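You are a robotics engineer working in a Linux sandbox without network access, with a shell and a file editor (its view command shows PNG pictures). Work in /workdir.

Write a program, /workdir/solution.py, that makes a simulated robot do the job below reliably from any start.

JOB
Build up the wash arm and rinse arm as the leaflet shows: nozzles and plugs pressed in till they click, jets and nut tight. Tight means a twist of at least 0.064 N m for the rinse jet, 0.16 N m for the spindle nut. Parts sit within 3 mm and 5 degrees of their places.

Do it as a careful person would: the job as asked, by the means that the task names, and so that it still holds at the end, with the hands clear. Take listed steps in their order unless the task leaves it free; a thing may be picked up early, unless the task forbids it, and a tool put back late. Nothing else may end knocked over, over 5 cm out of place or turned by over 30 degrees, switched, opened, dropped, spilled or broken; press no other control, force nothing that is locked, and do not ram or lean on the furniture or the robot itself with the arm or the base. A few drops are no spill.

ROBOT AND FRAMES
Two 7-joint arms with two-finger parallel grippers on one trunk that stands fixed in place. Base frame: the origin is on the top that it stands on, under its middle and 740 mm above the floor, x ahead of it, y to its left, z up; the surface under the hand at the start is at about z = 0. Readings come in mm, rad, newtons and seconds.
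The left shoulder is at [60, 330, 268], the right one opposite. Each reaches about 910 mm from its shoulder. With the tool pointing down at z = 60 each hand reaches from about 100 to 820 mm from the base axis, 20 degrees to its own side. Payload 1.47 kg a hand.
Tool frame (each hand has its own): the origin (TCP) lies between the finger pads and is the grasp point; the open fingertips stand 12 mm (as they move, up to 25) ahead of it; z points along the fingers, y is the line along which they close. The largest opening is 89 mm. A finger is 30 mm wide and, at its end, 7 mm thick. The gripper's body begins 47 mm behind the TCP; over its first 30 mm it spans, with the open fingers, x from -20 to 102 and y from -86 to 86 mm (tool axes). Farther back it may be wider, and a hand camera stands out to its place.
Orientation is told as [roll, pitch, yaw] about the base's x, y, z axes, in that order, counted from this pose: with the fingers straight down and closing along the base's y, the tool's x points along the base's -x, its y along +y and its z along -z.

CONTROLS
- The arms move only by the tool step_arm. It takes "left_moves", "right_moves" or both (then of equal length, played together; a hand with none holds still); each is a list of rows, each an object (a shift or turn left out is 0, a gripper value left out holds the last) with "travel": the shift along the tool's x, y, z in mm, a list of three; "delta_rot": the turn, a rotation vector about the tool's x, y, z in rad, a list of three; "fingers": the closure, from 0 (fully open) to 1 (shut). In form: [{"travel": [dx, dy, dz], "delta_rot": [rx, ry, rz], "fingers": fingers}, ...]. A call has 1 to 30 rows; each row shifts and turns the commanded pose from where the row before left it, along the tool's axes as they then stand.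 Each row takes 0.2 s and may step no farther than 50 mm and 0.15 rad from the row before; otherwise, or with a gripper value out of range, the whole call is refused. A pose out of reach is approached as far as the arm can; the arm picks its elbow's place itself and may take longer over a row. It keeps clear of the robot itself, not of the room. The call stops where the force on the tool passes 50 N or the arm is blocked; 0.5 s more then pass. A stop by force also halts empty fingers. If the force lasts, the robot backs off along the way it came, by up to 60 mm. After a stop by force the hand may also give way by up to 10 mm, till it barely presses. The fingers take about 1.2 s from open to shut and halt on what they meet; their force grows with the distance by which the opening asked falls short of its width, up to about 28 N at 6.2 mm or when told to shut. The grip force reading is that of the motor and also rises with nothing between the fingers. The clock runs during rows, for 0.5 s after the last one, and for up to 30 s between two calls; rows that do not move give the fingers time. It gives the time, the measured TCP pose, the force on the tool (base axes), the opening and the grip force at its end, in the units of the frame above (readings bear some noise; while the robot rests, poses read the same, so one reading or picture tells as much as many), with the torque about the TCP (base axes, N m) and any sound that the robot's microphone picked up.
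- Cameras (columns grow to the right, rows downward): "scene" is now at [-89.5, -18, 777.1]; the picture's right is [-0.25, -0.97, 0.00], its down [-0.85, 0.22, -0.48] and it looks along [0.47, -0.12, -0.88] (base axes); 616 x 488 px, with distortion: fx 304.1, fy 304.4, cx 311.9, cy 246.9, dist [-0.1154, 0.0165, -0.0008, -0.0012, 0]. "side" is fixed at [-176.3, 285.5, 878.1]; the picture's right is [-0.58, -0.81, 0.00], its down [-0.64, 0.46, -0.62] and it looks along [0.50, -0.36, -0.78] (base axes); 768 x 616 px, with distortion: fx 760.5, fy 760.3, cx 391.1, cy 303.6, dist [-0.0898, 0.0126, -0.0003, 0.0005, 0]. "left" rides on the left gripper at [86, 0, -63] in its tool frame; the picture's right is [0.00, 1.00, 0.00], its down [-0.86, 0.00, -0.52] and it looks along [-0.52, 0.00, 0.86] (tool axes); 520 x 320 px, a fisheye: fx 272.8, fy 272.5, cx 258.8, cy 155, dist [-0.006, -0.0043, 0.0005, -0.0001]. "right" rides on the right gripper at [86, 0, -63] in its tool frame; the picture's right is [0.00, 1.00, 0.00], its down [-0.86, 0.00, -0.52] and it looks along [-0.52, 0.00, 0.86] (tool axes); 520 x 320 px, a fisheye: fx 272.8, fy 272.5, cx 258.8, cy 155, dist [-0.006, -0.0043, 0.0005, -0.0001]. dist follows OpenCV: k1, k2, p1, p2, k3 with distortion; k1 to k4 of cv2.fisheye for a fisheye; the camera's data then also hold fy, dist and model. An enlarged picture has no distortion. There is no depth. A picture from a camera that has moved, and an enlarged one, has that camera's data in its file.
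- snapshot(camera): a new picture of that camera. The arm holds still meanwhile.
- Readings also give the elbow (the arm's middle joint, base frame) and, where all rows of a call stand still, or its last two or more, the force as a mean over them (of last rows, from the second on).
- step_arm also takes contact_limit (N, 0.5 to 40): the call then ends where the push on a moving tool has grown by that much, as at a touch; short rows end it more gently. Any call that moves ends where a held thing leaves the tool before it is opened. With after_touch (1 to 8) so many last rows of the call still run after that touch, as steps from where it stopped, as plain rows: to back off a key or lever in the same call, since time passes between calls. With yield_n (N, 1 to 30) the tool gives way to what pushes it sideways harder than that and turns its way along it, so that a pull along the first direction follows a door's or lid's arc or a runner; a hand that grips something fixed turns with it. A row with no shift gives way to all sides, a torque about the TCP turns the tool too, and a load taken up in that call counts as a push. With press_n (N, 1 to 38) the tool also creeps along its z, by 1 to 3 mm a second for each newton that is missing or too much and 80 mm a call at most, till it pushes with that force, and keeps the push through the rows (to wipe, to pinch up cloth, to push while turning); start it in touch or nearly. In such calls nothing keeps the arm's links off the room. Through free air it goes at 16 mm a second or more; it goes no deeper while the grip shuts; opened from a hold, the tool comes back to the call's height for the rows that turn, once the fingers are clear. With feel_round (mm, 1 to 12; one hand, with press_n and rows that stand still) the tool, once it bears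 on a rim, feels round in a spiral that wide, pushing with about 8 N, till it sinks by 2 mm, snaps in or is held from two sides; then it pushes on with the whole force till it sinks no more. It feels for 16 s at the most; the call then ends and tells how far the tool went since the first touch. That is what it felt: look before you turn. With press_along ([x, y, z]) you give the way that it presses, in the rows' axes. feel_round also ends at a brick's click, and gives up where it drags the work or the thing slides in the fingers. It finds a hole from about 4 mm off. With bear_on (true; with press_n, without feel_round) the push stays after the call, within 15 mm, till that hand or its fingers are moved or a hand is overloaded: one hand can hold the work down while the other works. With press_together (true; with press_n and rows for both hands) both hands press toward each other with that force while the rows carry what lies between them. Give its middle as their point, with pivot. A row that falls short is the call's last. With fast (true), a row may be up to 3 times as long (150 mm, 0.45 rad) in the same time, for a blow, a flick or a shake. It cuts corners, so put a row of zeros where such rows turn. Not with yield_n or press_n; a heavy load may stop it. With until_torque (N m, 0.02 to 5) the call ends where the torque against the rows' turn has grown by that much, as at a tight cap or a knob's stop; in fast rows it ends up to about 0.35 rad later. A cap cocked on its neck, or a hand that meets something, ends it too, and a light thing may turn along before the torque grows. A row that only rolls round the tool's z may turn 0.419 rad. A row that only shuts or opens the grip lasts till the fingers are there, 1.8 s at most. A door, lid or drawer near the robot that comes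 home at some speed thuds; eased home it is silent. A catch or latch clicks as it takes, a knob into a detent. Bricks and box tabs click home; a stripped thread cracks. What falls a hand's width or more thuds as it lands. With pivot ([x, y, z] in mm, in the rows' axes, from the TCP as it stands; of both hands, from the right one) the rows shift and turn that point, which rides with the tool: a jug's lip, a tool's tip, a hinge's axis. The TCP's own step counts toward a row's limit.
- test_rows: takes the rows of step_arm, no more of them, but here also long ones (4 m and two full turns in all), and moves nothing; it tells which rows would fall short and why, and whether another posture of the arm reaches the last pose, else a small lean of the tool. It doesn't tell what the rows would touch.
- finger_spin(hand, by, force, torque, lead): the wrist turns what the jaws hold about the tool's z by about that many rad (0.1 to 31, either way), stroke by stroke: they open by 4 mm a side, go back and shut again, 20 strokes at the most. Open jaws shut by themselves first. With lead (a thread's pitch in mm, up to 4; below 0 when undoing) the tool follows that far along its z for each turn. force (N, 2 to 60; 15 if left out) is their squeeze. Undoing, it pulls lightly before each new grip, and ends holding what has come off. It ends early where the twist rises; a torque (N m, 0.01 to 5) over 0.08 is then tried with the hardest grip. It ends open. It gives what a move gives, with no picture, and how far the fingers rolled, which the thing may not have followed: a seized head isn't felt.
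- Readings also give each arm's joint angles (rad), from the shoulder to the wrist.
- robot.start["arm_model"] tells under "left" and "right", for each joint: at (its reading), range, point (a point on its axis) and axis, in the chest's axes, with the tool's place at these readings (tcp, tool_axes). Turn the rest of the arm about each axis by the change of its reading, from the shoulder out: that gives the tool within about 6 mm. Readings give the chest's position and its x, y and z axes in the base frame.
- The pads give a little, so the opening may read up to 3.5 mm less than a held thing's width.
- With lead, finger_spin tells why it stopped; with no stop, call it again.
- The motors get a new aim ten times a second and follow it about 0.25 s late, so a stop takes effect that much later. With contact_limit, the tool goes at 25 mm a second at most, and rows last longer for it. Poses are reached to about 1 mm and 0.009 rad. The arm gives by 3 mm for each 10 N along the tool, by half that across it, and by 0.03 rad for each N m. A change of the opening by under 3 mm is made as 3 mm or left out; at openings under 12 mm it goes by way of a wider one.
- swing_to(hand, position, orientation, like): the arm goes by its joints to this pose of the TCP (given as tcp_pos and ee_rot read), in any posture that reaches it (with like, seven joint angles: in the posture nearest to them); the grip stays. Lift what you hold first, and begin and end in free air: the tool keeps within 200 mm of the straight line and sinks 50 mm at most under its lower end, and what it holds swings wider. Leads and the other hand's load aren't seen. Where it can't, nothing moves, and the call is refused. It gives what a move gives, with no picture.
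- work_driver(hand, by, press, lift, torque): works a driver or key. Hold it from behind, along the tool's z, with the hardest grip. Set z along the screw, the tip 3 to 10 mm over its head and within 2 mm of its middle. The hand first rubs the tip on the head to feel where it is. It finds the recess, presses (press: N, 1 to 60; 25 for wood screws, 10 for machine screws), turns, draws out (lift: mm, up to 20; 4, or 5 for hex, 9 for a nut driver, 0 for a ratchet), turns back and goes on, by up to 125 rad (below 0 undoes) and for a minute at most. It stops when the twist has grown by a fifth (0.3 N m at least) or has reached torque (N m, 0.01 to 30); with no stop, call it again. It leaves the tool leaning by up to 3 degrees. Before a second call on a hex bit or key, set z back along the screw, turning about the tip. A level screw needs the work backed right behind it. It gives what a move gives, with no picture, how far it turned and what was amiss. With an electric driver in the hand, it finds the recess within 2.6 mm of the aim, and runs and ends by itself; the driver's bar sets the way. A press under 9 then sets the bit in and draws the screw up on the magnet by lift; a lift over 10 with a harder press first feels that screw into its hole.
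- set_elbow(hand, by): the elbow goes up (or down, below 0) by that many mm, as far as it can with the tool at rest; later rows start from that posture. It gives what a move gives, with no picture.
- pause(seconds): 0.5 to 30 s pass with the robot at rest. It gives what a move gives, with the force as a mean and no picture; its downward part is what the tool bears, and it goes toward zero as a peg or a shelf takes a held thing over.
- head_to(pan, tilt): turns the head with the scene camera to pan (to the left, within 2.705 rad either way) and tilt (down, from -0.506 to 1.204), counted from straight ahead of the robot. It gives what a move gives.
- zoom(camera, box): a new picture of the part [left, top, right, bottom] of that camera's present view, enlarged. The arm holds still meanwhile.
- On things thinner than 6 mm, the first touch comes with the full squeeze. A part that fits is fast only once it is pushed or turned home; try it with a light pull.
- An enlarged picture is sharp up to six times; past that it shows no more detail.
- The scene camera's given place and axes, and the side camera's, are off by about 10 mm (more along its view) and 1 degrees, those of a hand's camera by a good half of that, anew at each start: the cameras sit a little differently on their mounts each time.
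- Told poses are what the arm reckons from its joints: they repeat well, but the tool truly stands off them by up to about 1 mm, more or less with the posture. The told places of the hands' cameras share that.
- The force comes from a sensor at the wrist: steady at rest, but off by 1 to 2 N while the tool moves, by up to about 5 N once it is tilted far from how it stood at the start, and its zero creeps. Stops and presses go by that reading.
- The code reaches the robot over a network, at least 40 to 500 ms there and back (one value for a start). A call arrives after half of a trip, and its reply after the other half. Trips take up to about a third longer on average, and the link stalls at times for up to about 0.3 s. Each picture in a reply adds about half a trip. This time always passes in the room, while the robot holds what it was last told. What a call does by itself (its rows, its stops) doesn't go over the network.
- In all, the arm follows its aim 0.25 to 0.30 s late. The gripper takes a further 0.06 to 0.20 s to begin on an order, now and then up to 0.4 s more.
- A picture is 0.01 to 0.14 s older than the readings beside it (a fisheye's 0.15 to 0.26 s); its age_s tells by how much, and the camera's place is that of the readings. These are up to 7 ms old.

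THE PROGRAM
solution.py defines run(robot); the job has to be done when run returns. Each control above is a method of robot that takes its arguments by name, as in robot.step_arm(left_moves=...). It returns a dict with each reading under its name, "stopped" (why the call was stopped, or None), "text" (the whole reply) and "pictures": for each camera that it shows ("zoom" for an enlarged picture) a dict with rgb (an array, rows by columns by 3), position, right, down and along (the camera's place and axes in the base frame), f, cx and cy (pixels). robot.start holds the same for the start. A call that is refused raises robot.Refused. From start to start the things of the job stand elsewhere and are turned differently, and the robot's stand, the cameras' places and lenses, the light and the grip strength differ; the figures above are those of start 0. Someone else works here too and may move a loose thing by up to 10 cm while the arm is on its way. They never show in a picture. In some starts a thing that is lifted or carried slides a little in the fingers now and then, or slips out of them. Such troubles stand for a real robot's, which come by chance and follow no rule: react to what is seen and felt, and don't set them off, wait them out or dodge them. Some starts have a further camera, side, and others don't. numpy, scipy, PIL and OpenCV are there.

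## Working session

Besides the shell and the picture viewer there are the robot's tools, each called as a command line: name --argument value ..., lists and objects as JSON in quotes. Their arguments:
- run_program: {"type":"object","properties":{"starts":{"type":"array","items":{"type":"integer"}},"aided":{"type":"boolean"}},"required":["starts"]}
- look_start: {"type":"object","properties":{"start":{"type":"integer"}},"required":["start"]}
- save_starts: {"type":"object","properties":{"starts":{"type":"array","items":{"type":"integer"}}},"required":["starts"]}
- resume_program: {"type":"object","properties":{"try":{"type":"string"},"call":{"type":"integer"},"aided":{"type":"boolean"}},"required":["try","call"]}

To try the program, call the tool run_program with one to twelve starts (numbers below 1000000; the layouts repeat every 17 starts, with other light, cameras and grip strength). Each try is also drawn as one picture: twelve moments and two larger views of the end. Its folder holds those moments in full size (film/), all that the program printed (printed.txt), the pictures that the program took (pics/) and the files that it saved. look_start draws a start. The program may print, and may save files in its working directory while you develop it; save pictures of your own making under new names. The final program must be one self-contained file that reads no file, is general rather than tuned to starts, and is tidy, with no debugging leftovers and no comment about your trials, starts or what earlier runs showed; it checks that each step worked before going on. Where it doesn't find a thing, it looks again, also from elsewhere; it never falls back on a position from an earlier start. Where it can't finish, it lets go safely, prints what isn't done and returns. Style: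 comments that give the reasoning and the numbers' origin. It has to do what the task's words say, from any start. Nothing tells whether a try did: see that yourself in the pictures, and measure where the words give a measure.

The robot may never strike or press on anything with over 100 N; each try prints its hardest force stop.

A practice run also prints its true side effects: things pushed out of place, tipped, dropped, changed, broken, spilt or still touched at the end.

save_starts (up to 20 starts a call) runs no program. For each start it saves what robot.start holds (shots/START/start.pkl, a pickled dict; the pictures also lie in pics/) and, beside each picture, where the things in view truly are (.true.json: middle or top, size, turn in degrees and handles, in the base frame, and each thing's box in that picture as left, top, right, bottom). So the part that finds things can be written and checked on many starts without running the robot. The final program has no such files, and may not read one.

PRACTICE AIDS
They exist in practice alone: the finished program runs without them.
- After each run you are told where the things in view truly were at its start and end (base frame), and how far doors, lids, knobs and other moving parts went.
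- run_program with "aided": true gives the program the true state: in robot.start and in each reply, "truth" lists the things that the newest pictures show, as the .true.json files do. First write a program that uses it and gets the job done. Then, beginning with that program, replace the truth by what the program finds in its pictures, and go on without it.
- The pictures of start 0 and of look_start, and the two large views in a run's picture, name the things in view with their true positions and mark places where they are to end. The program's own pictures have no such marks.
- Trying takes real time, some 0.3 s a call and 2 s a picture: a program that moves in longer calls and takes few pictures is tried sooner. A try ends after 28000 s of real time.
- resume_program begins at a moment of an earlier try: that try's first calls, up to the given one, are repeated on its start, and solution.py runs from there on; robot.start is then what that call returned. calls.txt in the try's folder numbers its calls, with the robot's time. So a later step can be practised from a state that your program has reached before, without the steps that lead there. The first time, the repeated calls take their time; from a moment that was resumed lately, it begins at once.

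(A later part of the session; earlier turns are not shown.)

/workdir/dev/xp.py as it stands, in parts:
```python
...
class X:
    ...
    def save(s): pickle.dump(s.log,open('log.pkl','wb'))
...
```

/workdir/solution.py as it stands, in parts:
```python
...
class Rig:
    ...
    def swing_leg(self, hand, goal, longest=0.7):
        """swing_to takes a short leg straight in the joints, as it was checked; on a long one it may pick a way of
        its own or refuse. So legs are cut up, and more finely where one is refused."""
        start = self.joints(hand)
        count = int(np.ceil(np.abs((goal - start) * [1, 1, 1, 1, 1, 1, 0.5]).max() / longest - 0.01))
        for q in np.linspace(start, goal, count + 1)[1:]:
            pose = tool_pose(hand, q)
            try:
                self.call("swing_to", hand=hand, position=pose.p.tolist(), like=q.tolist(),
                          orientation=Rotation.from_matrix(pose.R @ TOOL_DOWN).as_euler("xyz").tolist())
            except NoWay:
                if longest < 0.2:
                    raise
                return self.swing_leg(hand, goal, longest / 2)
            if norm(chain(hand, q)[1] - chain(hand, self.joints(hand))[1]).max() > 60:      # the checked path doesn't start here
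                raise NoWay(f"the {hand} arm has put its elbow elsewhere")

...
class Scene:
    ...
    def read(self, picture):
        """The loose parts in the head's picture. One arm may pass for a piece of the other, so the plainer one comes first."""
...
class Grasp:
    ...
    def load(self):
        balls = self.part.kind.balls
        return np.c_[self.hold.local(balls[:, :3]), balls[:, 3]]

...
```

run_program --starts '[91,94,96,99,101,102,103,104,105,106,107,109]'

```text
start 91: the program ran to its end; ended at 2869 s after 1593 calls; force stops 0; side effects: none; picture: runs/054_start91/film.png
truly, at the start (base frame, mm): arm manifold middle [370.0, -50.0, 77.0], turned -90.0 degrees; seal ring middle [252.0, 78.0, 12.0], turned 18.0 degrees; thrust washer middle [334.0, 74.0, 12.0], turned 177.0 degrees; wash arm middle [495.0, 50.0, 29.0], turned -90.0 degrees; bearing bush middle [177.0, 3.0, 16.0], turned 30.0 degrees; spacer sleeve middle [384.0, -156.0, 16.0], turned 9.0 degrees; rinse arm middle [240.0, -130.0, 25.0], turned -90.0 degrees; top washer middle [258.0, -349.0, 12.0], turned 79.0 degrees; wash nozzle middle [264.0, 244.0, 18.0], turned -24.0 degrees; wash nozzle middle [241.0, 140.0, 18.0], turned -67.0 degrees; wash nozzle middle [274.0, 302.0, 11.0], turned -141.0 degrees; wash nozzle middle [189.0, 112.0, 11.0], turned 142.0 degrees; wash nozzle middle [337.0, 290.0, 18.0], turned -141.0 degrees; wash nozzle middle [202.0, 161.0, 18.0], turned -93.0 degrees; end plug middle [260.0, 184.0, 21.0], turned -100.0 degrees; end plug middle [438.0, 339.0, 13.0], turned 136.0 degrees
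truly, at the end (base frame, mm): arm manifold middle [369.0, -49.0, 77.0], turned -90.0 degrees; seal ring middle [369.0, -50.0, 43.0], turned 50.0 degrees; thrust washer middle [369.0, -49.0, 52.0], turned -152.0 degrees; wash arm middle [368.0, -49.0, 69.0], turned -90.0 degrees; bearing bush middle [369.0, -49.0, 76.0], turned 30.0 degrees; spacer sleeve middle [369.0, -50.0, 99.0], turned 42.0 degrees; rinse arm middle [369.0, -50.0, 116.0], turned 1.0 degrees; top washer middle [370.0, -50.0, 128.0], turned -100.0 degrees; wash nozzle middle [368.0, 51.0, 79.0], turned 78.0 degrees; wash nozzle middle [369.0, -149.0, 80.0], turned 88.0 degrees; wash nozzle middle [369.0, -109.0, 80.0], turned -166.0 degrees; wash nozzle middle [368.0, 11.0, 79.0], turned 106.0 degrees; wash nozzle middle [367.0, 91.0, 80.0], turned 105.0 degrees; wash nozzle middle [369.0, -189.0, 79.0], turned -135.0 degrees; end plug middle [367.0, 132.0, 79.0], turned -164.0 degrees; end plug middle [369.0, -230.0, 79.0], turned 44.0 degrees
thrust washer: the fingers didn't shut on the thrust washer
The wash arm and the rinse arm are built up.

start 94: the program ran to its end; ended at 2726 s after 1553 calls; force stops 0; side effects: none; picture: runs/054_start94/film.png
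truly, at the start (base frame, mm): arm manifold middle [370.0, 0.0, 77.0], turned -90.0 degrees; seal ring middle [315.0, 125.0, 12.0], turned 90.0 degrees; thrust washer middle [405.0, 125.0, 12.0], turned 90.0 degrees; wash arm middle [495.0, 100.0, 29.0], turned -90.0 degrees; bearing bush middle [337.0, -129.0, 24.0], turned 45.0 degrees; spacer sleeve middle [437.0, -122.0, 16.0], turned -107.0 degrees; rinse arm middle [186.0, -75.0, 18.0], turned -120.0 degrees; top washer middle [316.0, -345.0, 10.0], turned 43.0 degrees; wash nozzle middle [272.0, 307.0, 19.0], turned -131.0 degrees; wash nozzle middle [433.0, 355.0, 11.0], turned -47.0 degrees; wash nozzle middle [258.0, 260.0, 18.0], turned 25.0 degrees; wash nozzle middle [249.0, 216.0, 19.0], turned 39.0 degrees; wash nozzle middle [233.0, 299.0, 19.0], turned -93.0 degrees; wash nozzle middle [307.0, 354.0, 10.0], turned 38.0 degrees; end plug middle [384.0, 379.0, 13.0], turned 60.0 degrees; end plug middle [144.0, 195.0, 13.0], turned -104.0 degrees
truly, at the end (base frame, mm): arm manifold middle [369.0, 0.0, 77.0], turned -90.0 degrees; seal ring middle [369.0, 1.0, 43.0], turned 121.0 degrees; thrust washer middle [369.0, 1.0, 52.0], turned 90.0 degrees; wash arm middle [369.0, 1.0, 69.0], turned -89.0 degrees; bearing bush middle [369.0, 1.0, 76.0], turned 79.0 degrees; spacer sleeve middle [370.0, 0.0, 99.0], turned -109.0 degrees; rinse arm middle [369.0, 0.0, 116.0], turned -179.0 degrees; top washer middle [370.0, 0.0, 128.0], turned 177.0 degrees; wash nozzle middle [371.0, -139.0, 79.0], turned -131.0 degrees; wash nozzle middle [369.0, -59.0, 79.0], turned 164.0 degrees; wash nozzle middle [367.0, 101.0, 79.0], turned 76.0 degrees; wash nozzle middle [367.0, 141.0, 79.0], turned -15.0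 degrees; wash nozzle middle [370.0, -99.0, 79.0], turned 65.0 degrees; wash nozzle middle [368.0, 61.0, 79.0], turned -117.0 degrees; end plug middle [371.0, -180.0, 79.0], turned 1.0 degrees; end plug middle [366.0, 182.0, 79.0], turned 15.0 degrees
The wash arm and the rinse arm are built up.

start 96: the program ran to its end; ended at 3010 s after 1722 calls; force stops 0; side effects: none; picture: runs/054_start96/film.png
truly, at the start (base frame, mm): arm manifold middle [370.0, 0.0, 77.0], turned -90.0 degrees; seal ring middle [311.0, 145.0, 12.0], turned 89.0 degrees; thrust washer middle [405.0, 125.0, 12.0], turned 90.0 degrees; wash arm middle [495.0, 100.0, 29.0], turned -90.0 degrees; bearing bush middle [315.0, -125.0, 24.0], turned 90.0 degrees; spacer sleeve middle [369.0, -111.0, 16.0], turned -132.0 degrees; rinse arm middle [181.0, -24.0, 15.0], turned -66.0 degrees; top washer middle [172.0, -235.0, 4.0], turned -165.0 degrees; wash nozzle middle [229.0, 235.0, 18.0], turned 25.0 degrees; wash nozzle middle [252.0, 152.0, 18.0], turned 79.0 degrees; wash nozzle middle [227.0, 320.0, 19.0], turned 68.0 degrees; wash nozzle middle [359.0, 363.0, 11.0], turned -82.0 degrees; wash nozzle middle [270.0, 391.0, 11.0], turned -23.0 degrees; wash nozzle middle [330.0, 366.0, 10.0], turned -155.0 degrees; end plug middle [413.0, 359.0, 12.0], turned -172.0 degrees; end plug middle [314.0, 387.0, 13.0], turned -48.0 degrees
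truly, at the end (base frame, mm): arm manifold middle [370.0, 1.0, 77.0], turned -90.0 degrees; seal ring middle [370.0, 0.0, 43.0], turned 178.0 degrees; thrust washer middle [369.0, 1.0, 52.0], turned 90.0 degrees; wash arm middle [369.0, 1.0, 69.0], turned 90.0 degrees; bearing bush middle [369.0, 1.0, 76.0], turned 92.0 degrees; spacer sleeve middle [370.0, 0.0, 99.0], turned -107.0 degrees; rinse arm middle [370.0, 1.0, 116.0], turned 0.0 degrees; top washer middle [370.0, 1.0, 128.0], turned -16.0 degrees; wash nozzle middle [369.0, 101.0, 79.0], turned -124.0 degrees; wash nozzle middle [369.0, 61.0, 80.0], turned -104.0 degrees; wash nozzle middle [369.0, 141.0, 80.0], turned -175.0 degrees; wash nozzle middle [369.0, -99.0, 79.0], turned 153.0 degrees; wash nozzle middle [369.0, -59.0, 80.0], turned 22.0 degrees; wash nozzle middle [369.0, -139.0, 79.0], turned 76.0 degrees; end plug middle [369.0, 182.0, 79.0], turned -164.0 degrees; end plug middle [369.0, -180.0, 79.0], turned 32.0 degrees
wash arm: stopped in row 7 (right hand): the held thing left the tool; the commanded pose is now the measured one
end plug at -180 mm: the fingers didn't shut on the end plug
The wash arm and the rinse arm are built up.

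start 99: the program ran to its end; ended at 3570 s after 1938 calls; force stops 0; side effects: none; picture: runs/054_start99/film.png
truly, at the start (base frame, mm): arm manifold middle [370.0, 0.0, 77.0], turned -90.0 degrees; seal ring middle [315.0, 125.0, 12.0], turned 90.0 degrees; thrust washer middle [237.0, 113.0, 12.0], turned 169.0 degrees; wash arm middle [495.0, 100.0, 29.0], turned -90.0 degrees; bearing bush middle [315.0, -125.0, 24.0], turned 90.0 degrees; spacer sleeve middle [390.0, -125.0, 16.0], turned 90.0 degrees; rinse arm middle [193.0, 47.0, 20.0], turned -116.0 degrees; top washer middle [264.0, -201.0, 12.0], turned -11.0 degrees; wash nozzle middle [291.0, 408.0, 10.0], turned 109.0 degrees; wash nozzle middle [214.0, 257.0, 19.0], turned -10.0 degrees; wash nozzle middle [245.0, 259.0, 19.0], turned 163.0 degrees; wash nozzle middle [257.0, 384.0, 10.0], turned -106.0 degrees; wash nozzle middle [394.0, 397.0, 11.0], turned 146.0 degrees; wash nozzle middle [393.0, 158.0, 19.0], turned -95.0 degrees; end plug middle [400.0, 339.0, 21.0], turned 65.0 degrees; end plug middle [307.0, 387.0, 13.0], turned 83.0 degrees
truly, at the end (base frame, mm): arm manifold middle [368.0, 1.0, 77.0], turned -90.0 degrees; seal ring middle [368.0, 1.0, 43.0], turned 121.0 degrees; thrust washer middle [368.0, 1.0, 52.0], turned -131.0 degrees; wash arm middle [368.0, 1.0, 69.0], turned -89.0 degrees; bearing bush middle [368.0, 1.0, 76.0], turned 117.0 degrees; spacer sleeve middle [368.0, 1.0, 99.0], turned 99.0 degrees; rinse arm middle [368.0, 1.0, 116.0], turned 0.0 degrees; top washer middle [368.0, 1.0, 128.0], turned -10.0 degrees; wash nozzle middle [369.0, -139.0, 79.0], turned -15.0 degrees; wash nozzle middle [366.0, 141.0, 79.0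], turned -105.0 degrees; wash nozzle middle [368.0, -59.0, 80.0], turned -135.0 degrees; wash nozzle middle [369.0, -99.0, 79.0], turned -45.0 degrees; wash nozzle middle [366.0, 101.0, 79.0], turned 67.0 degrees; wash nozzle middle [367.0, 61.0, 79.0], turned -86.0 degrees; end plug middle [370.0, -180.0, 79.0], turned -24.0 degrees; end plug middle [365.0, 182.0, 79.0], turned -3.0 degrees
spacer sleeve: stopped in row 3 (right hand): the held thing left the tool; the commanded pose is now the measured one
rinse jet at +70 mm: stopped (right hand): the held thing left the tool; the commanded pose is now the measured one
rinse jet at +70 mm: stopped in row 4 (left hand): the held thing left the tool; the commanded pose is now the measured one
rinse jet at +135 mm: stopped (right hand): the held thing left the tool; the commanded pose is now the measured one
The wash arm and the rinse arm are built up.

start 101: the program ran to its end; ended at 3347 s after 1600 calls; force stops 0; side effects: none; picture: runs/054_start101/film.png
truly, at the start (base frame, mm): arm manifold middle [320.0, -50.0, 77.0], turned -90.0 degrees; seal ring middle [302.0, 77.0, 12.0], turned -87.0 degrees; thrust washer middle [167.0, 82.0, 12.0], turned -105.0 degrees; wash arm middle [445.0, 50.0, 29.0], turned -90.0 degrees; bearing bush middle [265.0, -175.0, 24.0], turned 90.0 degrees; spacer sleeve middle [340.0, -175.0, 16.0], turned 90.0 degrees; rinse arm middle [183.0, -12.0, 25.0], turned 80.0 degrees; top washer middle [195.0, -273.0, 12.0], turned -130.0 degrees; wash nozzle middle [282.0, 332.0, 11.0], turned -61.0 degrees; wash nozzle middle [171.0, 177.0, 19.0], turned 42.0 degrees; wash nozzle middle [335.0, 339.0, 10.0], turned -154.0 degrees; wash nozzle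 middle [353.0, 317.0, 10.0], turned 77.0 degrees; wash nozzle middle [370.0, 200.0, 23.0], turned 3.0 degrees; wash nozzle middle [220.0, 238.0, 19.0], turned 73.0 degrees; end plug middle [223.0, 341.0, 13.0], turned 85.0 degrees; end plug middle [227.0, 186.0, 21.0], turned 53.0 degrees
truly, at the end (base frame, mm): arm manifold middle [320.0, -50.0, 77.0], turned -90.0 degrees; seal ring middle [319.0, -50.0, 43.0], turned -57.0 degrees; thrust washer middle [319.0, -49.0, 52.0], turned -44.0 degrees; wash arm middle [319.0, -49.0, 69.0], turned -90.0 degrees; bearing bush middle [319.0, -49.0, 76.0], turned -178.0 degrees; spacer sleeve middle [319.0, -50.0, 99.0], turned 127.0 degrees; rinse arm middle [319.0, -50.0, 116.0], turned -180.0 degrees; top washer middle [320.0, -49.0, 128.0], turned 21.0 degrees; wash nozzle middle [319.0, 91.0, 79.0], turned -104.0 degrees; wash nozzle middle [319.0, 51.0, 80.0], turned -78.0 degrees; wash nozzle middle [318.0, -189.0, 80.0], turned 17.0 degrees; wash nozzle middle [318.0, -149.0, 79.0], turned -75.0 degrees; wash nozzle middle [319.0, 11.0, 79.0], turned -86.0 degrees; wash nozzle middle [318.0, -109.0, 79.0], turned -108.0 degrees; end plug middle [319.0, 132.0, 79.0], turned 171.0 degrees; end plug middle [318.0, -230.0, 79.0], turned 2.0 degrees
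wash nozzle at -60 mm: the fingers met something beside the wash nozzle
wash nozzle at -140 mm: stopped (left hand): the held thing left the tool; the commanded pose is now the measured one
The wash arm and the rinse arm are built up.

start 102: the program ran to its end; ended at 2688 s after 1468 calls; force stops 0; side effects: none; picture: runs/054_start102/film.png
truly, at the start (base frame, mm): arm manifold middle [370.0, -100.0, 77.0], turned -90.0 degrees; seal ring middle [315.0, 25.0, 12.0], turned 90.0 degrees; thrust washer middle [405.0, 25.0, 12.0], turned 90.0 degrees; wash arm middle [496.0, -14.0, 29.0], turned -90.0 degrees; bearing bush middle [232.0, 39.0, 24.0], turned 179.0 degrees; spacer sleeve middle [234.0, -116.0, 16.0], turned -29.0 degrees; rinse arm middle [178.0, -152.0, 9.0], turned 92.0 degrees; top washer middle [294.0, -523.0, 4.0], turned -58.0 degrees; wash nozzle middle [229.0, 252.0, 11.0], turned 171.0 degrees; wash nozzle middle [243.0, 152.0, 19.0], turned 9.0 degrees; wash nozzle middle [269.0, 99.0, 19.0], turned -69.0 degrees; wash nozzle middle [310.0, 279.0, 11.0], turned 55.0 degrees; wash nozzle middle [362.0, 297.0, 11.0], turned 164.0 degrees; wash nozzle middle [418.0, 273.0, 11.0], turned 90.0 degrees; end plug middle [192.0, 98.0, 13.0], turned -68.0 degrees; end plug middle [266.0, 201.0, 21.0], turned -86.0 degrees
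truly, at the end (base frame, mm): arm manifold middle [369.0, -100.0, 77.0], turned -90.0 degrees; seal ring middle [369.0, -100.0, 43.0], turned 122.0 degrees; thrust washer middle [369.0, -100.0, 52.0], turned 126.0 degrees; wash arm middle [368.0, -100.0, 69.0], turned -90.0 degrees; bearing bush middle [369.0, -100.0, 76.0], turned 151.0 degrees; spacer sleeve middle [369.0, -100.0, 99.0], turned 151.0 degrees; rinse arm middle [369.0, -100.0, 116.0], turned 0.0 degrees; top washer middle [369.0, -100.0, 128.0], turned 32.0 degrees; wash nozzle middle [369.0, -160.0, 79.0], turned 103.0 degrees; wash nozzle middle [367.0, 0.0, 79.0], turned 106.0 degrees; wash nozzle middle [368.0, -40.0, 79.0], turned 132.0 degrees; wash nozzle middle [369.0, -200.0, 79.0], turned -178.0 degrees; wash nozzle middle [369.0, -240.0, 80.0], turned 180.0 degrees; wash nozzle middle [367.0, 40.0, 79.0], turned 121.0 degrees; end plug middle [369.0, -281.0, 79.0], turned -127.0 degrees; end plug middle [367.0, 81.0, 79.0], turned -79.0 degrees
end plug at +180 mm: stopped in row 5 (left hand): the held thing left the tool; the commanded pose is now the measured one
The wash arm and the rinse arm are built up.

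start 103: the program ran to its end; ended at 2821 s after 1537 calls; force stops 0; side effects: none; picture: runs/054_start103/film.png
truly, at the start (base frame, mm): arm manifold middle [320.0, 50.0, 77.0], turned -90.0 degrees; seal ring middle [355.0, 189.0, 12.0], turned 163.0 degrees; thrust washer middle [177.0, 189.0, 12.0], turned 176.0 degrees; wash arm middle [445.0, 150.0, 29.0], turned -90.0 degrees; bearing bush middle [207.0, -57.0, 24.0], turned -95.0 degrees; spacer sleeve middle [340.0, -75.0, 16.0], turned 90.0 degrees; rinse arm middle [132.0, 13.0, 14.0], turned 83.0 degrees; top washer middle [369.0, -207.0, 12.0], turned -127.0 degrees; wash nozzle middle [195.0, 243.0, 19.0], turned -59.0 degrees; wash nozzle middle [166.0, 375.0, 19.0], turned 46.0 degrees; wash nozzle middle [220.0, 339.0, 19.0], turned -21.0 degrees; wash nozzle middle [368.0, 420.0, 11.0], turned 158.0 degrees; wash nozzle middle [315.0, 298.0, 23.0], turned 90.0 degrees; wash nozzle middle [167.0, 302.0, 19.0], turned -139.0 degrees; end plug middle [306.0, 405.0, 13.0], turned 135.0 degrees; end plug middle [222.0, 426.0, 13.0], turned -128.0 degrees
truly, at the end (base frame, mm): arm manifold middle [320.0, 50.0, 77.0], turned -90.0 degrees; seal ring middle [320.0, 50.0, 43.0], turned 132.0 degrees; thrust washer middle [319.0, 50.0, 52.0], turned -63.0 degrees; wash arm middle [320.0, 50.0, 69.0], turned -91.0 degrees; bearing bush middle [319.0, 50.0, 76.0], turned -61.0 degrees; spacer sleeve middle [319.0, 50.0, 99.0], turned 119.0 degrees; rinse arm middle [319.0, 50.0, 116.0], turned -179.0 degrees; top washer middle [320.0, 50.0, 128.0], turned -97.0 degrees; wash nozzle middle [321.0, 150.0, 80.0], turned -44.0 degrees; wash nozzle middle [319.0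, -50.0, 79.0], turned -9.0 degrees; wash nozzle middle [321.0, 190.0, 79.0], turned 57.0 degrees; wash nozzle middle [318.0, -90.0, 79.0], turned 90.0 degrees; wash nozzle middle [320.0, 110.0, 79.0], turned -91.0 degrees; wash nozzle middle [319.0, -10.0, 80.0], turned -43.0 degrees; end plug middle [318.0, -131.0, 79.0], turned 104.0 degrees; end plug middle [321.0, 231.0, 79.0], turned 22.0 degrees
rinse jet at +70 mm: the rinse arm isn't where it should be
The wash arm and the rinse arm are built up.

start 104: the program ran to its end; ended at 3149 s after 1671 calls; force stops 0; side effects: none; picture: runs/054_start104/film.png
truly, at the start (base frame, mm): arm manifold middle [320.0, -50.0, 77.0], turned -90.0 degrees; seal ring middle [278.0, 71.0, 12.0], turned -80.0 degrees; thrust washer middle [355.0, 75.0, 12.0], turned 90.0 degrees; wash arm middle [445.0, 50.0, 29.0], turned -90.0 degrees; bearing bush middle [265.0, -175.0, 24.0], turned 90.0 degrees; spacer sleeve middle [207.0, 82.0, 16.0], turned -114.0 degrees; rinse arm middle [190.0, -130.0, 25.0], turned -90.0 degrees; top washer middle [396.0, -314.0, 12.0], turned -26.0 degrees; wash nozzle middle [155.0, 121.0, 19.0], turned 90.0 degrees; wash nozzle middle [272.0, 288.0, 19.0], turned 75.0 degrees; wash nozzle middle [191.0, 173.0, 19.0], turned -10.0 degrees; wash nozzle middle [118.0, 174.0, 10.0], turned -138.0 degrees; wash nozzle middle [310.0, 301.0, 11.0], turned -4.0 degrees; wash nozzle middle [210.0, 322.0, 11.0], turned -18.0 degrees; end plug middle [372.0, 318.0, 13.0], turned 57.0 degrees; end plug middle [214.0, 270.0, 21.0], turned 55.0 degrees
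truly, at the end (base frame, mm): arm manifold middle [318.0, -50.0, 77.0], turned -90.0 degrees; seal ring middle [318.0, -50.0, 43.0], turned -48.0 degrees; thrust washer middle [318.0, -50.0, 52.0], turned 94.0 degrees; wash arm middle [317.0, -50.0, 69.0], turned 90.0 degrees; bearing bush middle [318.0, -50.0, 76.0], turned -180.0 degrees; spacer sleeve middle [318.0, -50.0, 99.0], turned -21.0 degrees; rinse arm middle [318.0, -50.0, 116.0], turned 0.0 degrees; top washer middle [318.0, -50.0, 128.0], turned 35.0 degrees; wash nozzle middle [316.0, 50.0, 79.0], turned -67.0 degrees; wash nozzle middle [318.0, -190.0, 79.0], turned -133.0 degrees; wash nozzle middle [317.0, 10.0, 79.0], turned -4.0 degrees; wash nozzle middle [316.0, 90.0, 79.0], turned -129.0 degrees; wash nozzle middle [317.0, -110.0, 80.0], turned 43.0 degrees; wash nozzle middle [318.0, -150.0, 80.0], turned -104.0 degrees; end plug middle [316.0, 131.0, 79.0], turned 27.0 degrees; end plug middle [318.0, -231.0, 79.0], turned -3.0 degrees
thrust washer: stopped in row 3 (left hand): the held thing left the tool; the commanded pose is now the measured one
wash nozzle at -140 mm: stopped (left hand): the held thing left the tool; the commanded pose is now the measured one
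rinse jet at +135 mm: stopped (right hand): the held thing left the tool; the commanded pose is now the measured one
The wash arm and the rinse arm are built up.

start 105: the program ran to its end; ended at 2528 s after 1382 calls; force stops 0; side effects: none; picture: runs/054_start105/film.png
truly, at the start (base frame, mm): arm manifold middle [370.0, 0.0, 77.0], turned -90.0 degrees; seal ring middle [315.0, 125.0, 12.0], turned 90.0 degrees; thrust washer middle [405.0, 125.0, 12.0], turned 90.0 degrees; wash arm middle [505.0, 92.0, 29.0], turned 88.0 degrees; bearing bush middle [139.0, -90.0, 16.0], turned 26.0 degrees; spacer sleeve middle [389.0, -100.0, 16.0], turned -75.0 degrees; rinse arm middle [183.0, 115.0, 15.0], turned -112.0 degrees; top washer middle [379.0, -391.0, 4.0], turned 56.0 degrees; wash nozzle middle [310.0, 300.0, 23.0], turned 90.0 degrees; wash nozzle middle [422.0, 355.0, 11.0], turned -55.0 degrees; wash nozzle middle [365.0, 197.0, 23.0], turned -2.0 degrees; wash nozzle middle [347.0, 336.0, 19.0], turned 19.0 degrees; wash nozzle middle [280.0, 396.0, 11.0], turned -170.0 degrees; wash nozzle middle [294.0, 349.0, 12.0], turned 51.0 degrees; end plug middle [359.0, 387.0, 13.0], turned -82.0 degrees; end plug middle [420.0, 248.0, 23.0], turned 90.0 degrees
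truly, at the end (base frame, mm): arm manifold middle [368.0, 1.0, 77.0], turned -90.0 degrees; seal ring middle [368.0, 1.0, 43.0], turned 94.0 degrees; thrust washer middle [367.0, 1.0, 52.0], turned 93.0 degrees; wash arm middle [369.0, 1.0, 69.0], turned 90.0 degrees; bearing bush middle [368.0, 1.0, 76.0], turned -180.0 degrees; spacer sleeve middle [368.0, 1.0, 99.0], turned 48.0 degrees; rinse arm middle [368.0, 1.0, 116.0], turned 0.0 degrees; top washer middle [368.0, 1.0, 128.0], turned 177.0 degrees; wash nozzle middle [369.0, 101.0, 79.0], turned 29.0 degrees; wash nozzle middle [369.0, 141.0, 79.0], turned 79.0 degrees; wash nozzle middle [369.0, 61.0, 79.0], turned 150.0 degrees; wash nozzle middle [369.0, -59.0, 80.0], turned -133.0 degrees; wash nozzle middle [368.0, -139.0, 79.0], turned 153.0 degrees; wash nozzle middle [368.0, -99.0, 79.0], turned -29.0 degrees; end plug middle [369.0, 182.0, 79.0], turned -112.0 degrees; end plug middle [368.0, -180.0, 79.0], turned -31.0 degrees
wash nozzle at +140 mm: stopped (left hand): the held thing left the tool; the commanded pose is now the measured one
The wash arm and the rinse arm are built up.

start 106: the program ran to its end; ended at 3343 s after 1487 calls; force stops 0; side effects: none; picture: runs/054_start106/film.png
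truly, at the start (base frame, mm): arm manifold middle [304.0, -63.0, 77.0], turned 175.0 degrees; seal ring middle [265.0, 75.0, 12.0], turned 90.0 degrees; thrust washer middle [355.0, 75.0, 12.0], turned 90.0 degrees; wash arm middle [445.0, 50.0, 29.0], turned -90.0 degrees; bearing bush middle [195.0, 79.0, 24.0], turned -104.0 degrees; spacer sleeve middle [340.0, -175.0, 16.0], turned 90.0 degrees; rinse arm middle [190.0, -130.0, 25.0], turned -90.0 degrees; top washer middle [255.0, -206.0, 12.0], turned -107.0 degrees; wash nozzle middle [260.0, 250.0, 23.0], turned 90.0 degrees; wash nozzle middle [329.0, 310.0, 11.0], turned 118.0 degrees; wash nozzle middle [247.0, 322.0, 11.0], turned -173.0 degrees; wash nozzle middle [193.0, 317.0, 11.0], turned -24.0 degrees; wash nozzle middle [203.0, 140.0, 19.0], turned 161.0 degrees; wash nozzle middle [281.0, 320.0, 10.0], turned 119.0 degrees; end plug middle [383.0, 339.0, 13.0], turned 105.0 degrees; end plug middle [188.0, 227.0, 21.0], turned 34.0 degrees
truly, at the end (base frame, mm): arm manifold middle [303.0, -63.0, 77.0], turned 175.0 degrees; seal ring middle [303.0, -63.0, 43.0], turned 114.0 degrees; thrust washer middle [303.0, -62.0, 52.0], turned -34.0 degrees; wash arm middle [302.0, -63.0, 69.0], turned -95.0 degrees; bearing bush middle [303.0, -63.0, 76.0], turned -79.0 degrees; spacer sleeve middle [304.0, -63.0, 99.0], turned 115.0 degrees; rinse arm middle [303.0, -63.0, 116.0], turned -5.0 degrees; top washer middle [304.0, -62.0, 128.0], turned 128.0 degrees; wash nozzle middle [311.0, 37.0, 79.0], turned -125.0 degrees; wash nozzle middle [314.0, 77.0, 79.0], turned -125.0 degrees; wash nozzle middle [297.0, -123.0, 79.0], turned 54.0 degrees; wash nozzle middle [290.0, -202.0, 80.0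], turned -20.0 degrees; wash nozzle middle [307.0, -3.0, 80.0], turned -111.0 degrees; wash nozzle middle [294.0, -162.0, 80.0], turned -63.0 degrees; end plug middle [318.0, 117.0, 79.0], turned 70.0 degrees; end plug middle [287.0, -243.0, 79.0], turned -32.0 degrees
wash nozzle at +140 mm: the fingers didn't shut on the wash nozzle
rinse jet at +70 mm: stopped in row 5 (right hand): the held thing left the tool; the commanded pose is now the measured one
The wash arm and the rinse arm are built up.

start 107: the program ran to its end; ended at 3518 s after 1683 calls; force stops 0; side effects: none; picture: runs/054_start107/film.png
truly, at the start (base frame, mm): arm manifold middle [370.0, 50.0, 77.0], turned -90.0 degrees; seal ring middle [333.0, 184.0, 12.0], turned -157.0 degrees; thrust washer middle [405.0, 175.0, 12.0], turned 90.0 degrees; wash arm middle [495.0, 150.0, 29.0], turned -90.0 degrees; bearing bush middle [378.0, -78.0, 24.0], turned 22.0 degrees; spacer sleeve middle [255.0, -65.0, 16.0], turned 121.0 degrees; rinse arm middle [226.0, 157.0, 22.0], turned 103.0 degrees; top washer middle [202.0, -167.0, 12.0], turned 149.0 degrees; wash nozzle middle [319.0, 423.0, 11.0], turned 107.0 degrees; wash nozzle middle [310.0, 298.0, 23.0], turned 90.0 degrees; wash nozzle middle [372.0, 443.0, 11.0], turned 61.0 degrees; wash nozzle middle [256.0, 384.0, 18.0], turned -53.0 degrees; wash nozzle middle [311.0, 383.0, 18.0], turned -71.0 degrees; wash nozzle middle [365.0, 246.0, 23.0], turned 90.0 degrees; end plug middle [427.0, 410.0, 13.0], turned -116.0 degrees; end plug middle [420.0, 298.0, 23.0], turned 90.0 degrees
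truly, at the end (base frame, mm): arm manifold middle [368.0, 50.0, 77.0], turned -90.0 degrees; seal ring middle [368.0, 50.0, 43.0], turned -156.0 degrees; thrust washer middle [368.0, 50.0, 52.0], turned 90.0 degrees; wash arm middle [368.0, 50.0, 69.0], turned 90.0 degrees; bearing bush middle [368.0, 50.0, 76.0], turned 48.0 degrees; spacer sleeve middle [369.0, 50.0, 99.0], turned 125.0 degrees; rinse arm middle [368.0, 50.0, 116.0], turned 179.0 degrees; top washer middle [368.0, 50.0, 128.0], turned 59.0 degrees; wash nozzle middle [368.0, -90.0, 79.0], turned 42.0 degrees; wash nozzle middle [368.0, 150.0, 79.0], turned -20.0 degrees; wash nozzle middle [368.0, 190.0, 80.0], turned -123.0 degrees; wash nozzle middle [368.0, -10.0, 79.0], turned 103.0 degrees; wash nozzle middle [368.0, -50.0, 79.0], turned 116.0 degrees; wash nozzle middle [368.0, 110.0, 79.0], turned 30.0 degrees; end plug middle [368.0, 231.0, 79.0], turned -122.0 degrees; end plug middle [368.0, -131.0, 79.0], turned 30.0 degrees
wash nozzle at +100 mm: stopped in row 5 (left hand): the held thing left the tool; the commanded pose is now the measured one
wash nozzle at -100 mm: stopped (left hand): the held thing left the tool; the commanded pose is now the measured one
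wash nozzle at -100 mm: stopped in row 6 (right hand): the held thing left the tool; the commanded pose is now the measured one
rinse jet at -70 mm: stopped (right hand): the held thing left the tool; the commanded pose is now the measured one
rinse jet at -70 mm: the right hand doesn't reach the seat
The wash arm and the rinse arm are built up.

start 109: the program ran to its end; ended at 3475 s after 1539 calls; force stops 0; side effects: none; picture: runs/054_start109/film.png
truly, at the start (base frame, mm): arm manifold middle [320.0, 0.0, 77.0], turned -90.0 degrees; seal ring middle [196.0, 135.0, 12.0], turned 34.0 degrees; thrust washer middle [328.0, 113.0, 12.0], turned -4.0 degrees; wash arm middle [445.0, 100.0, 29.0], turned -90.0 degrees; bearing bush middle [247.0, -131.0, 24.0], turned 173.0 degrees; spacer sleeve middle [340.0, -125.0, 16.0], turned 90.0 degrees; rinse arm middle [190.0, -80.0, 25.0], turned -90.0 degrees; top washer middle [407.0, -316.0, 12.0], turned 105.0 degrees; wash nozzle middle [198.0, 325.0, 19.0], turned -39.0 degrees; wash nozzle middle [169.0, 251.0, 19.0], turned -24.0 degrees; wash nozzle middle [373.0, 247.0, 23.0], turned 52.0 degrees; wash nozzle middle [269.0, 152.0, 19.0], turned -2.0 degrees; wash nozzle middle [225.0, 212.0, 19.0], turned 94.0 degrees; wash nozzle middle [312.0, 387.0, 11.0], turned -168.0 degrees; end plug middle [289.0, 346.0, 14.0], turned -176.0 degrees; end plug middle [355.0, 360.0, 12.0], turned 4.0 degrees
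truly, at the end (base frame, mm): arm manifold middle [320.0, 0.0, 77.0], turned -90.0 degrees; seal ring middle [319.0, 0.0, 43.0], turned 90.0 degrees; thrust washer middle [319.0, 0.0, 52.0], turned -3.0 degrees; wash arm middle [319.0, 0.0, 69.0], turned 91.0 degrees; bearing bush middle [319.0, 0.0, 76.0], turned 179.0 degrees; spacer sleeve middle [320.0, 0.0, 99.0], turned 1.0 degrees; rinse arm middle [319.0, 0.0, 116.0], turned 2.0 degrees; top washer middle [319.0, 1.0, 128.0], turned 165.0 degrees; wash nozzle middle [320.0, -100.0, 80.0], turned 35.0 degrees; wash nozzle middle [320.0, -60.0, 79.0], turned -142.0 degrees; wash nozzle middle [317.0, 100.0, 79.0], turned 23.0 degrees; wash nozzle middle [317.0, 60.0, 80.0], turned -126.0 degrees; wash nozzle middle [316.0, 140.0, 79.0], turned 81.0 degrees; wash nozzle middle [321.0, -140.0, 79.0], turned 15.0 degrees; end plug middle [322.0, -181.0, 79.0], turned -63.0 degrees; end plug middle [315.0, 181.0, 79.0], turned -48.0 degrees
rinse jet at -135 mm: the rinse jet has slid in the fingers
The wash arm and the rinse arm are built up.
```

```bash
cd /workdir; md5sum solution.py runs/054_start91/solution.py; ls runs/054_start91 runs/054_start91/film; ls runs/054_start91/pics | tail -5; grep -n "finger_spin" runs/054_start91/calls.txt | cut -c1-300 | head -20; tail -5 runs/054_start91/calls.txt | cut -c1-200
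```

```text
4306a1586e91562b2cbf69e30ecdaedc  solution.py
4306a1586e91562b2cbf69e30ecdaedc  runs/054_start91/solution.py
runs/054_start91:
calls.txt
film
film.png
pics
printed.txt
solution.py

runs/054_start91/film:
00_0s.png
01_47s.png
02_160s.png
03_271s.png
04_417s.png
05_634s.png
06_966s.png
07_1190s.png
08_1466s.png
09_1805s.png
10_2464s.png
11_2869s.png
957_zoom.png
970_zoom.json
970_zoom.png
979_zoom.json
979_zoom.png
1298:1298 2078.4 s finger_spin
1354:1354 2221.8 s finger_spin
1431:1431 2409.3 s finger_spin
1491:1491 2580.8 s finger_spin
1577:1577 2771.6 s finger_spin
1578:1578 2835.8 s finger_spin
1579:1579 2859.8 s finger_spin
1586 2868.0 s zoom
1587 2868.2 s zoom
1588 2868.4 s zoom
1589 2868.6 s zoom
1590 2868.8 s zoom
```

View /workdir/runs/054_start99/film.png

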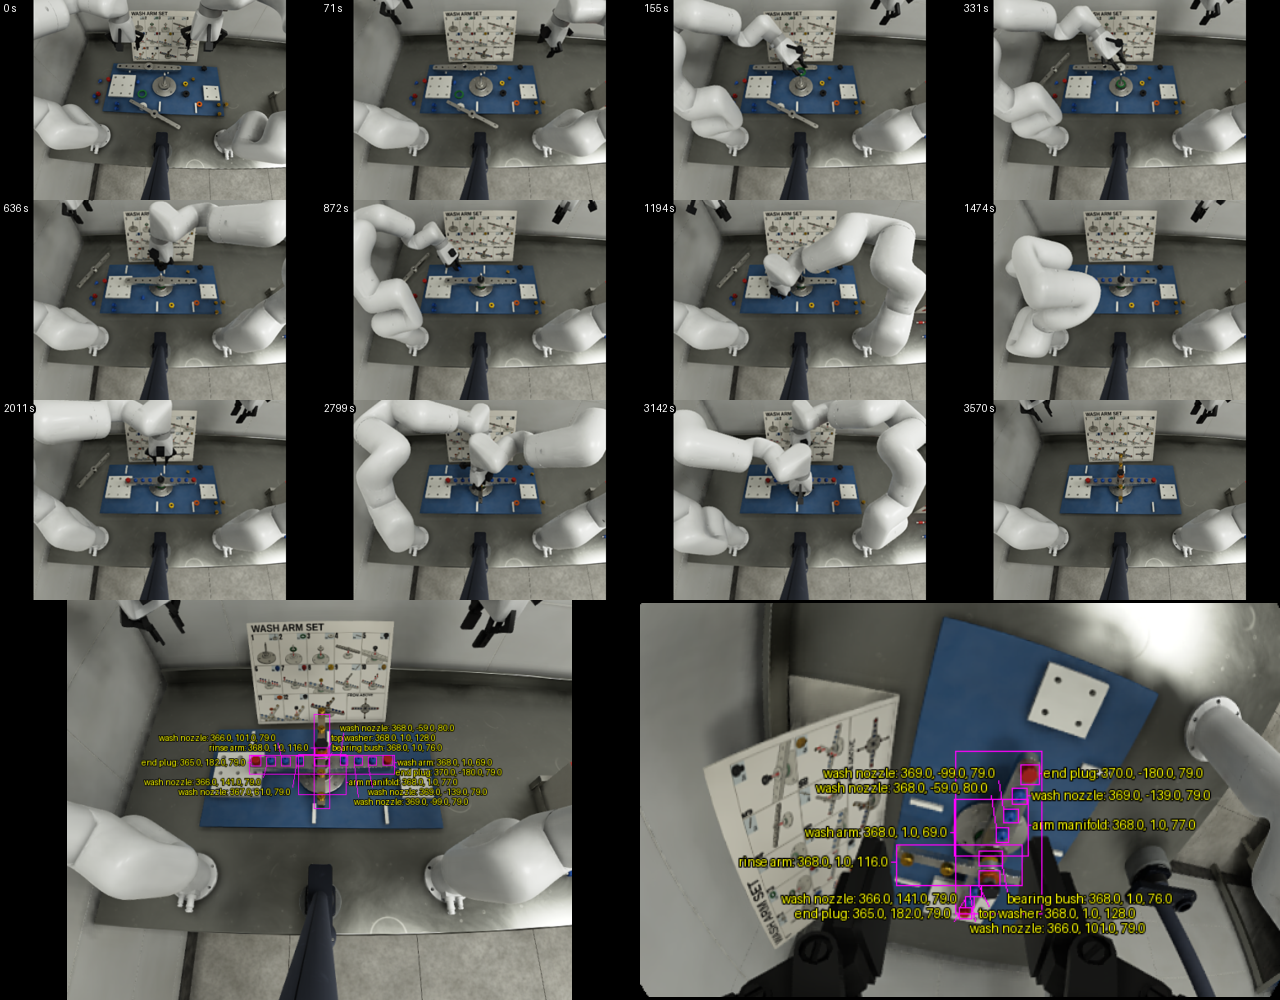

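```bash
cd /workdir; sed -n '/def mount/,/def free_hands/p' solution.py; cat > /tmp/mos.py <<'E'
import glob,json,re,numpy as np,cv2
from PIL import Image
M={91:(369,-49),94:(369,0),96:(370,1),99:(368,1),101:(320,-50),102:(369,-100),103:(320,50),104:(318,-50),105:(368,1),106:(303,-63),107:(368,50),109:(320,0)}
tiles=[]
for s,(x,y) in M.items():
    fs=sorted(glob.glob(f'runs/054_start{s}/pics/*_zoom.json'),key=lambda f:int(re.findall(r'(\d+)_zoom',f)[0]))[-8:]
    best=None
    for f in fs:
        d=json.load(open(f)); im=np.array(Image.open(f[:-5]+'.png').convert('RGB'))
        R=np.array([d['right'],d['down'],d['along']])
        P=np.array([[x+a,y+b,125] for a,b in ((175,60),(175,-60),(-175,-60),(-175,60))])
        c=(P-d['position'])@R.T; uv=d['f']*c[:,:2]/c[:,2:]+[d['cx'],d['cy']]
        H=cv2.getPerspectiveTransform(uv.astype('f4'),np.array([[0,0],[240,0],[240,700],[0,700]],'f4'))
        w=cv2.warpPerspective(im,H,(240,700),flags=cv2.INTER_CUBIC); m=cv2.warpPerspective(np.ones(im.shape[:2],'u1'),H,(240,700))>0
        if d['position'][2]<600: continue
        if best is None: best=w
        else: best[m]=w[m]
    cv2.putText(best,str(s),(5,25),0,0.8,(255,255,0),2); tiles.append(best)
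    L=open(f'runs/054_start{s}/calls.txt').read().splitlines()
    T=[float(l.split()[1]) for l in L]
    print(s,[round(T[i]-T[i-1]) for i,l in enumerate(L) if 'finger_spin' in l],[round(T[i+1]-T[i]) for i,l in enumerate(L) if 'finger_spin' in l])
Image.fromarray(np.vstack([np.hstack(tiles[:6]),np.hstack(tiles[6:])])).save('/tmp/ends054.png')
E
python3 /tmp/mos.py; cat runs/054_start*/printed.txt | grep -c "left the tool"; grep -l "left the tool" runs/054_start*/printed.txt | wc -l
```

```text
    def mount(self, seat):
        hands, kind = self.hands, seat.kind
        grasp, goal = self.take_in_place(seat) if seat.part else self.bring(seat)
        if seat.bar is WASH_ARM:
            hands.press_in(grasp, goal)
        elif kind is JET:       # both are turned to about twice the twist that counts as tight
            hands.screw_in(grasp, goal, 7.6, 3.7, 0.14)
        elif kind is NUT:
            hands.screw_in(grasp, goal, 12.1, 7.5, 0.3)
        else:
            hands.thread(grasp, goal)
        seat.put(grasp.part, seat.pose() if kind in ARMS else Pose(seat.pose().p, goal.R))
        seat.done = seat.fastens        # the click or the twist has told
        hands.let_go(grasp.hand)
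        if seat.bar:
            hands.let_go(OTHER[grasp.hand])
        elif not seat.done:
            lies = hands.confirm(grasp.hand, seat.part, stiffness([1, 1, 1], 0.03), least=0.35)
            if lies.p[2] - seat.pose().p[2] > 3 or angle_between(lies.z, UP) > np.radians(5):
                raise Trouble(f"the {kind.name} isn't right down")
            seat.done = True

    def line_up(self):
        """Turning the nut may take the arms along, so at the end they are brought back into line."""
        for _ in range(3):
            self.scene.survey()
            off = [bar for bar in self.scene.bars() if angle_between(bar.pose.x, self.scene.home(bar.kind)[:, 0]) > np.radians(2.5)]
            if not off:
                return
            for bar in off[::-1]:
                self.turn_bar(bar, self.scene.home(bar.kind))
        raise Trouble("the arms don't stay in line")

    def free_hands(self, seat, dropped):
91 [68, 59, 68, 75, 66, 64, 24] [1, 1, 1, 1, 64, 24, 2]
94 [68, 67, 68, 58, 64, 64, 26] [1, 1, 1, 1, 64, 26, 1]
96 [68, 76, 67, 68, 66, 64, 23] [1, 1, 1, 1, 64, 23, 1]
99 [76, 68, 75, 59, 64, 64, 25] [1, 1, 1, 1, 64, 25, 1]
101 [68, 60, 76, 75, 66, 64, 22] [2, 1, 2, 1, 64, 22, 1]
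102 [69, 58, 76, 60, 66, 63, 22] [1, 1, 1, 1, 63, 22, 1]
103 [70, 68, 69, 69, 66, 65, 35] [1, 1, 1, 1, 65, 35, 1]
104 [75, 68, 78, 60, 66, 74] [1, 1, 1, 2, 74, 1]
105 [68, 69, 81, 16, 68, 64, 65, 35] [1, 1, 16, 1, 1, 65, 35, 1]
106 [71, 76, 76, 60, 67, 64, 24] [1, 1, 1, 1, 64, 24, 2]
107 [68, 76, 68, 76, 65, 64, 24] [2, 1, 2, 1, 64, 24, 1]
109 [77, 76, 76, 76, 65, 65, 24] [1, 1, 1, 2, 65, 24, 1]
16
8
```

View /tmp/ends054.png

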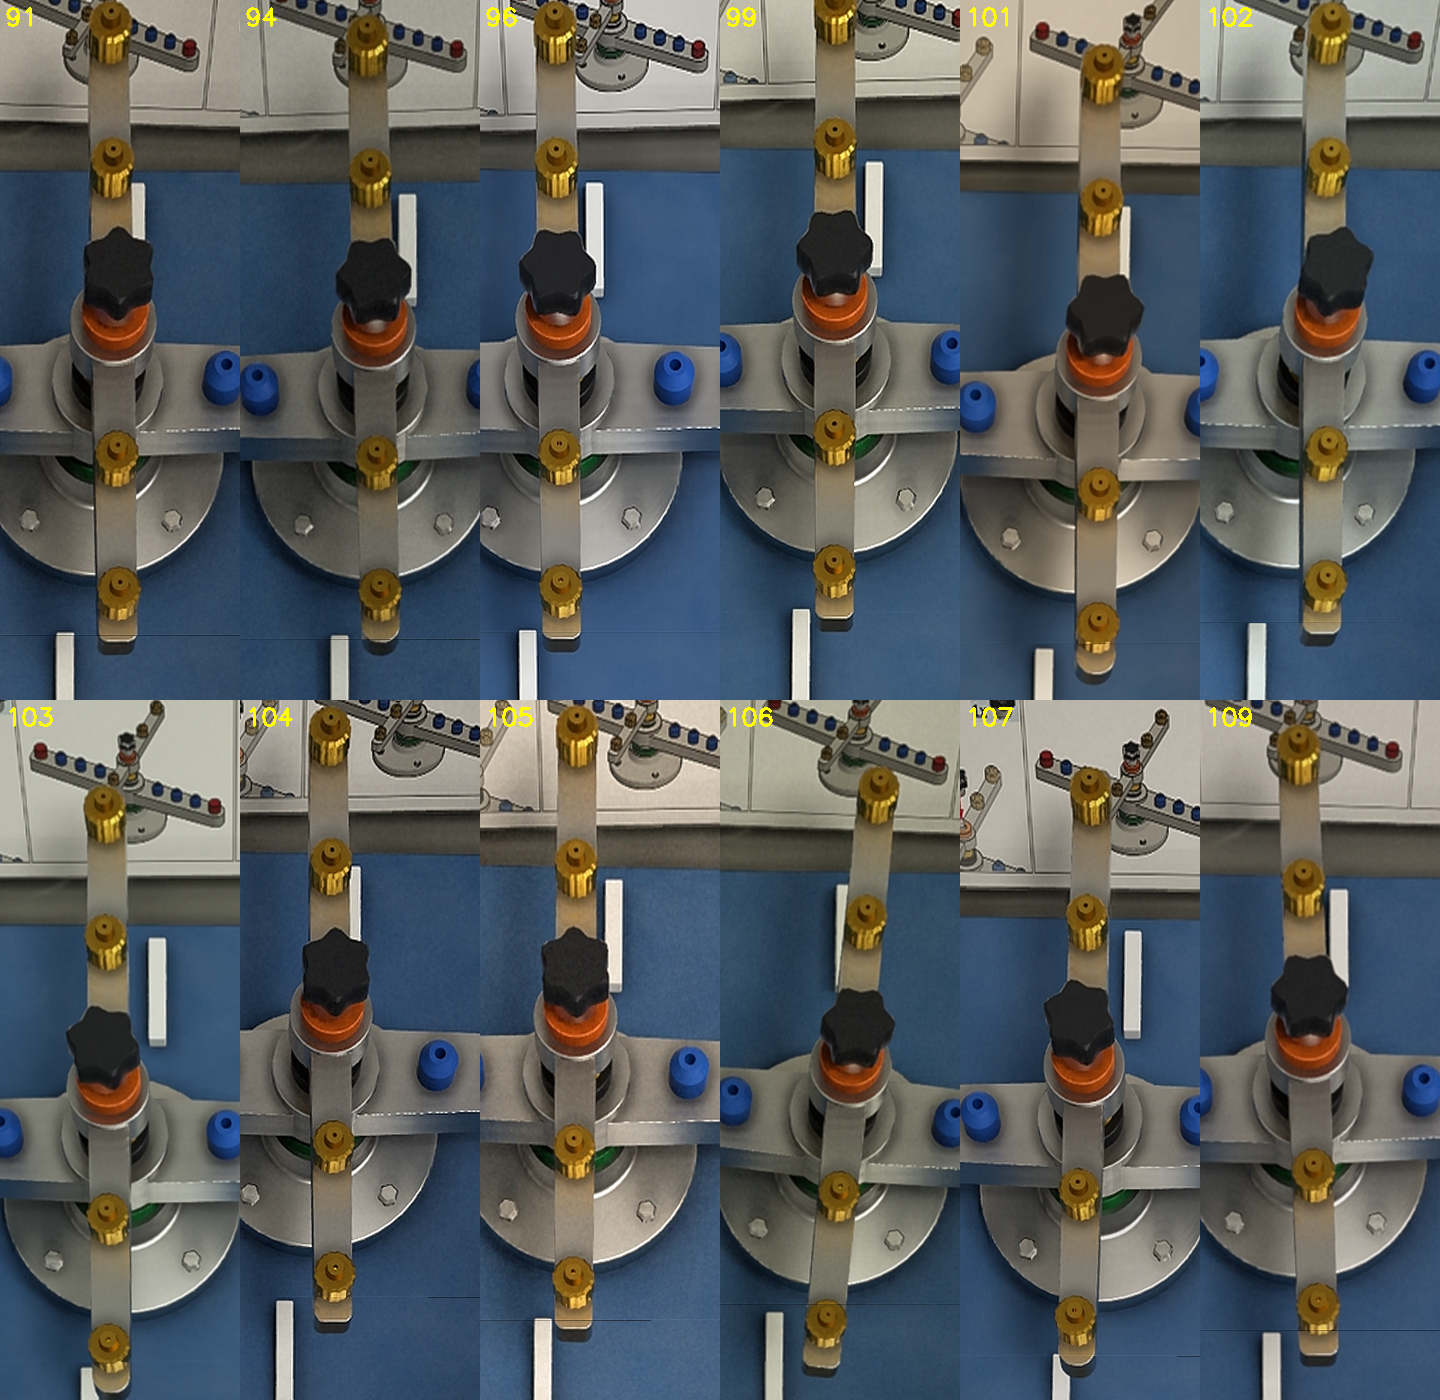

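```bash
cd /workdir; cat runs/054_start*/printed.txt | sed -E 's/^[^:]*: //; s/stopped[^:]*: //' | sort | uniq -c | sort -rn; grep -c "#DEV" solution.py; grep -n -E "^(import|from) " solution.py
```

```text
     16 the held thing left the tool; the commanded pose is now the measured one
     12 The wash arm and the rinse arm are built up.
      1 the rinse jet has slid in the fingers
      1 the rinse arm isn't where it should be
      1 the right hand doesn't reach the seat
      1 the fingers met something beside the wash nozzle
      1 the fingers didn't shut on the wash nozzle
      1 the fingers didn't shut on the thrust washer
      1 the fingers didn't shut on the end plug
0
11:from collections import namedtuple
12:from contextlib import suppress
13:from copy import copy
14:from functools import lru_cache
15:from itertools import islice, product, takewhile
17:import cv2
18:import numpy as np
19:from scipy import fft, ndimage
20:from scipy.optimize import least_squares
21:from scipy.spatial.transform import Rotation
```

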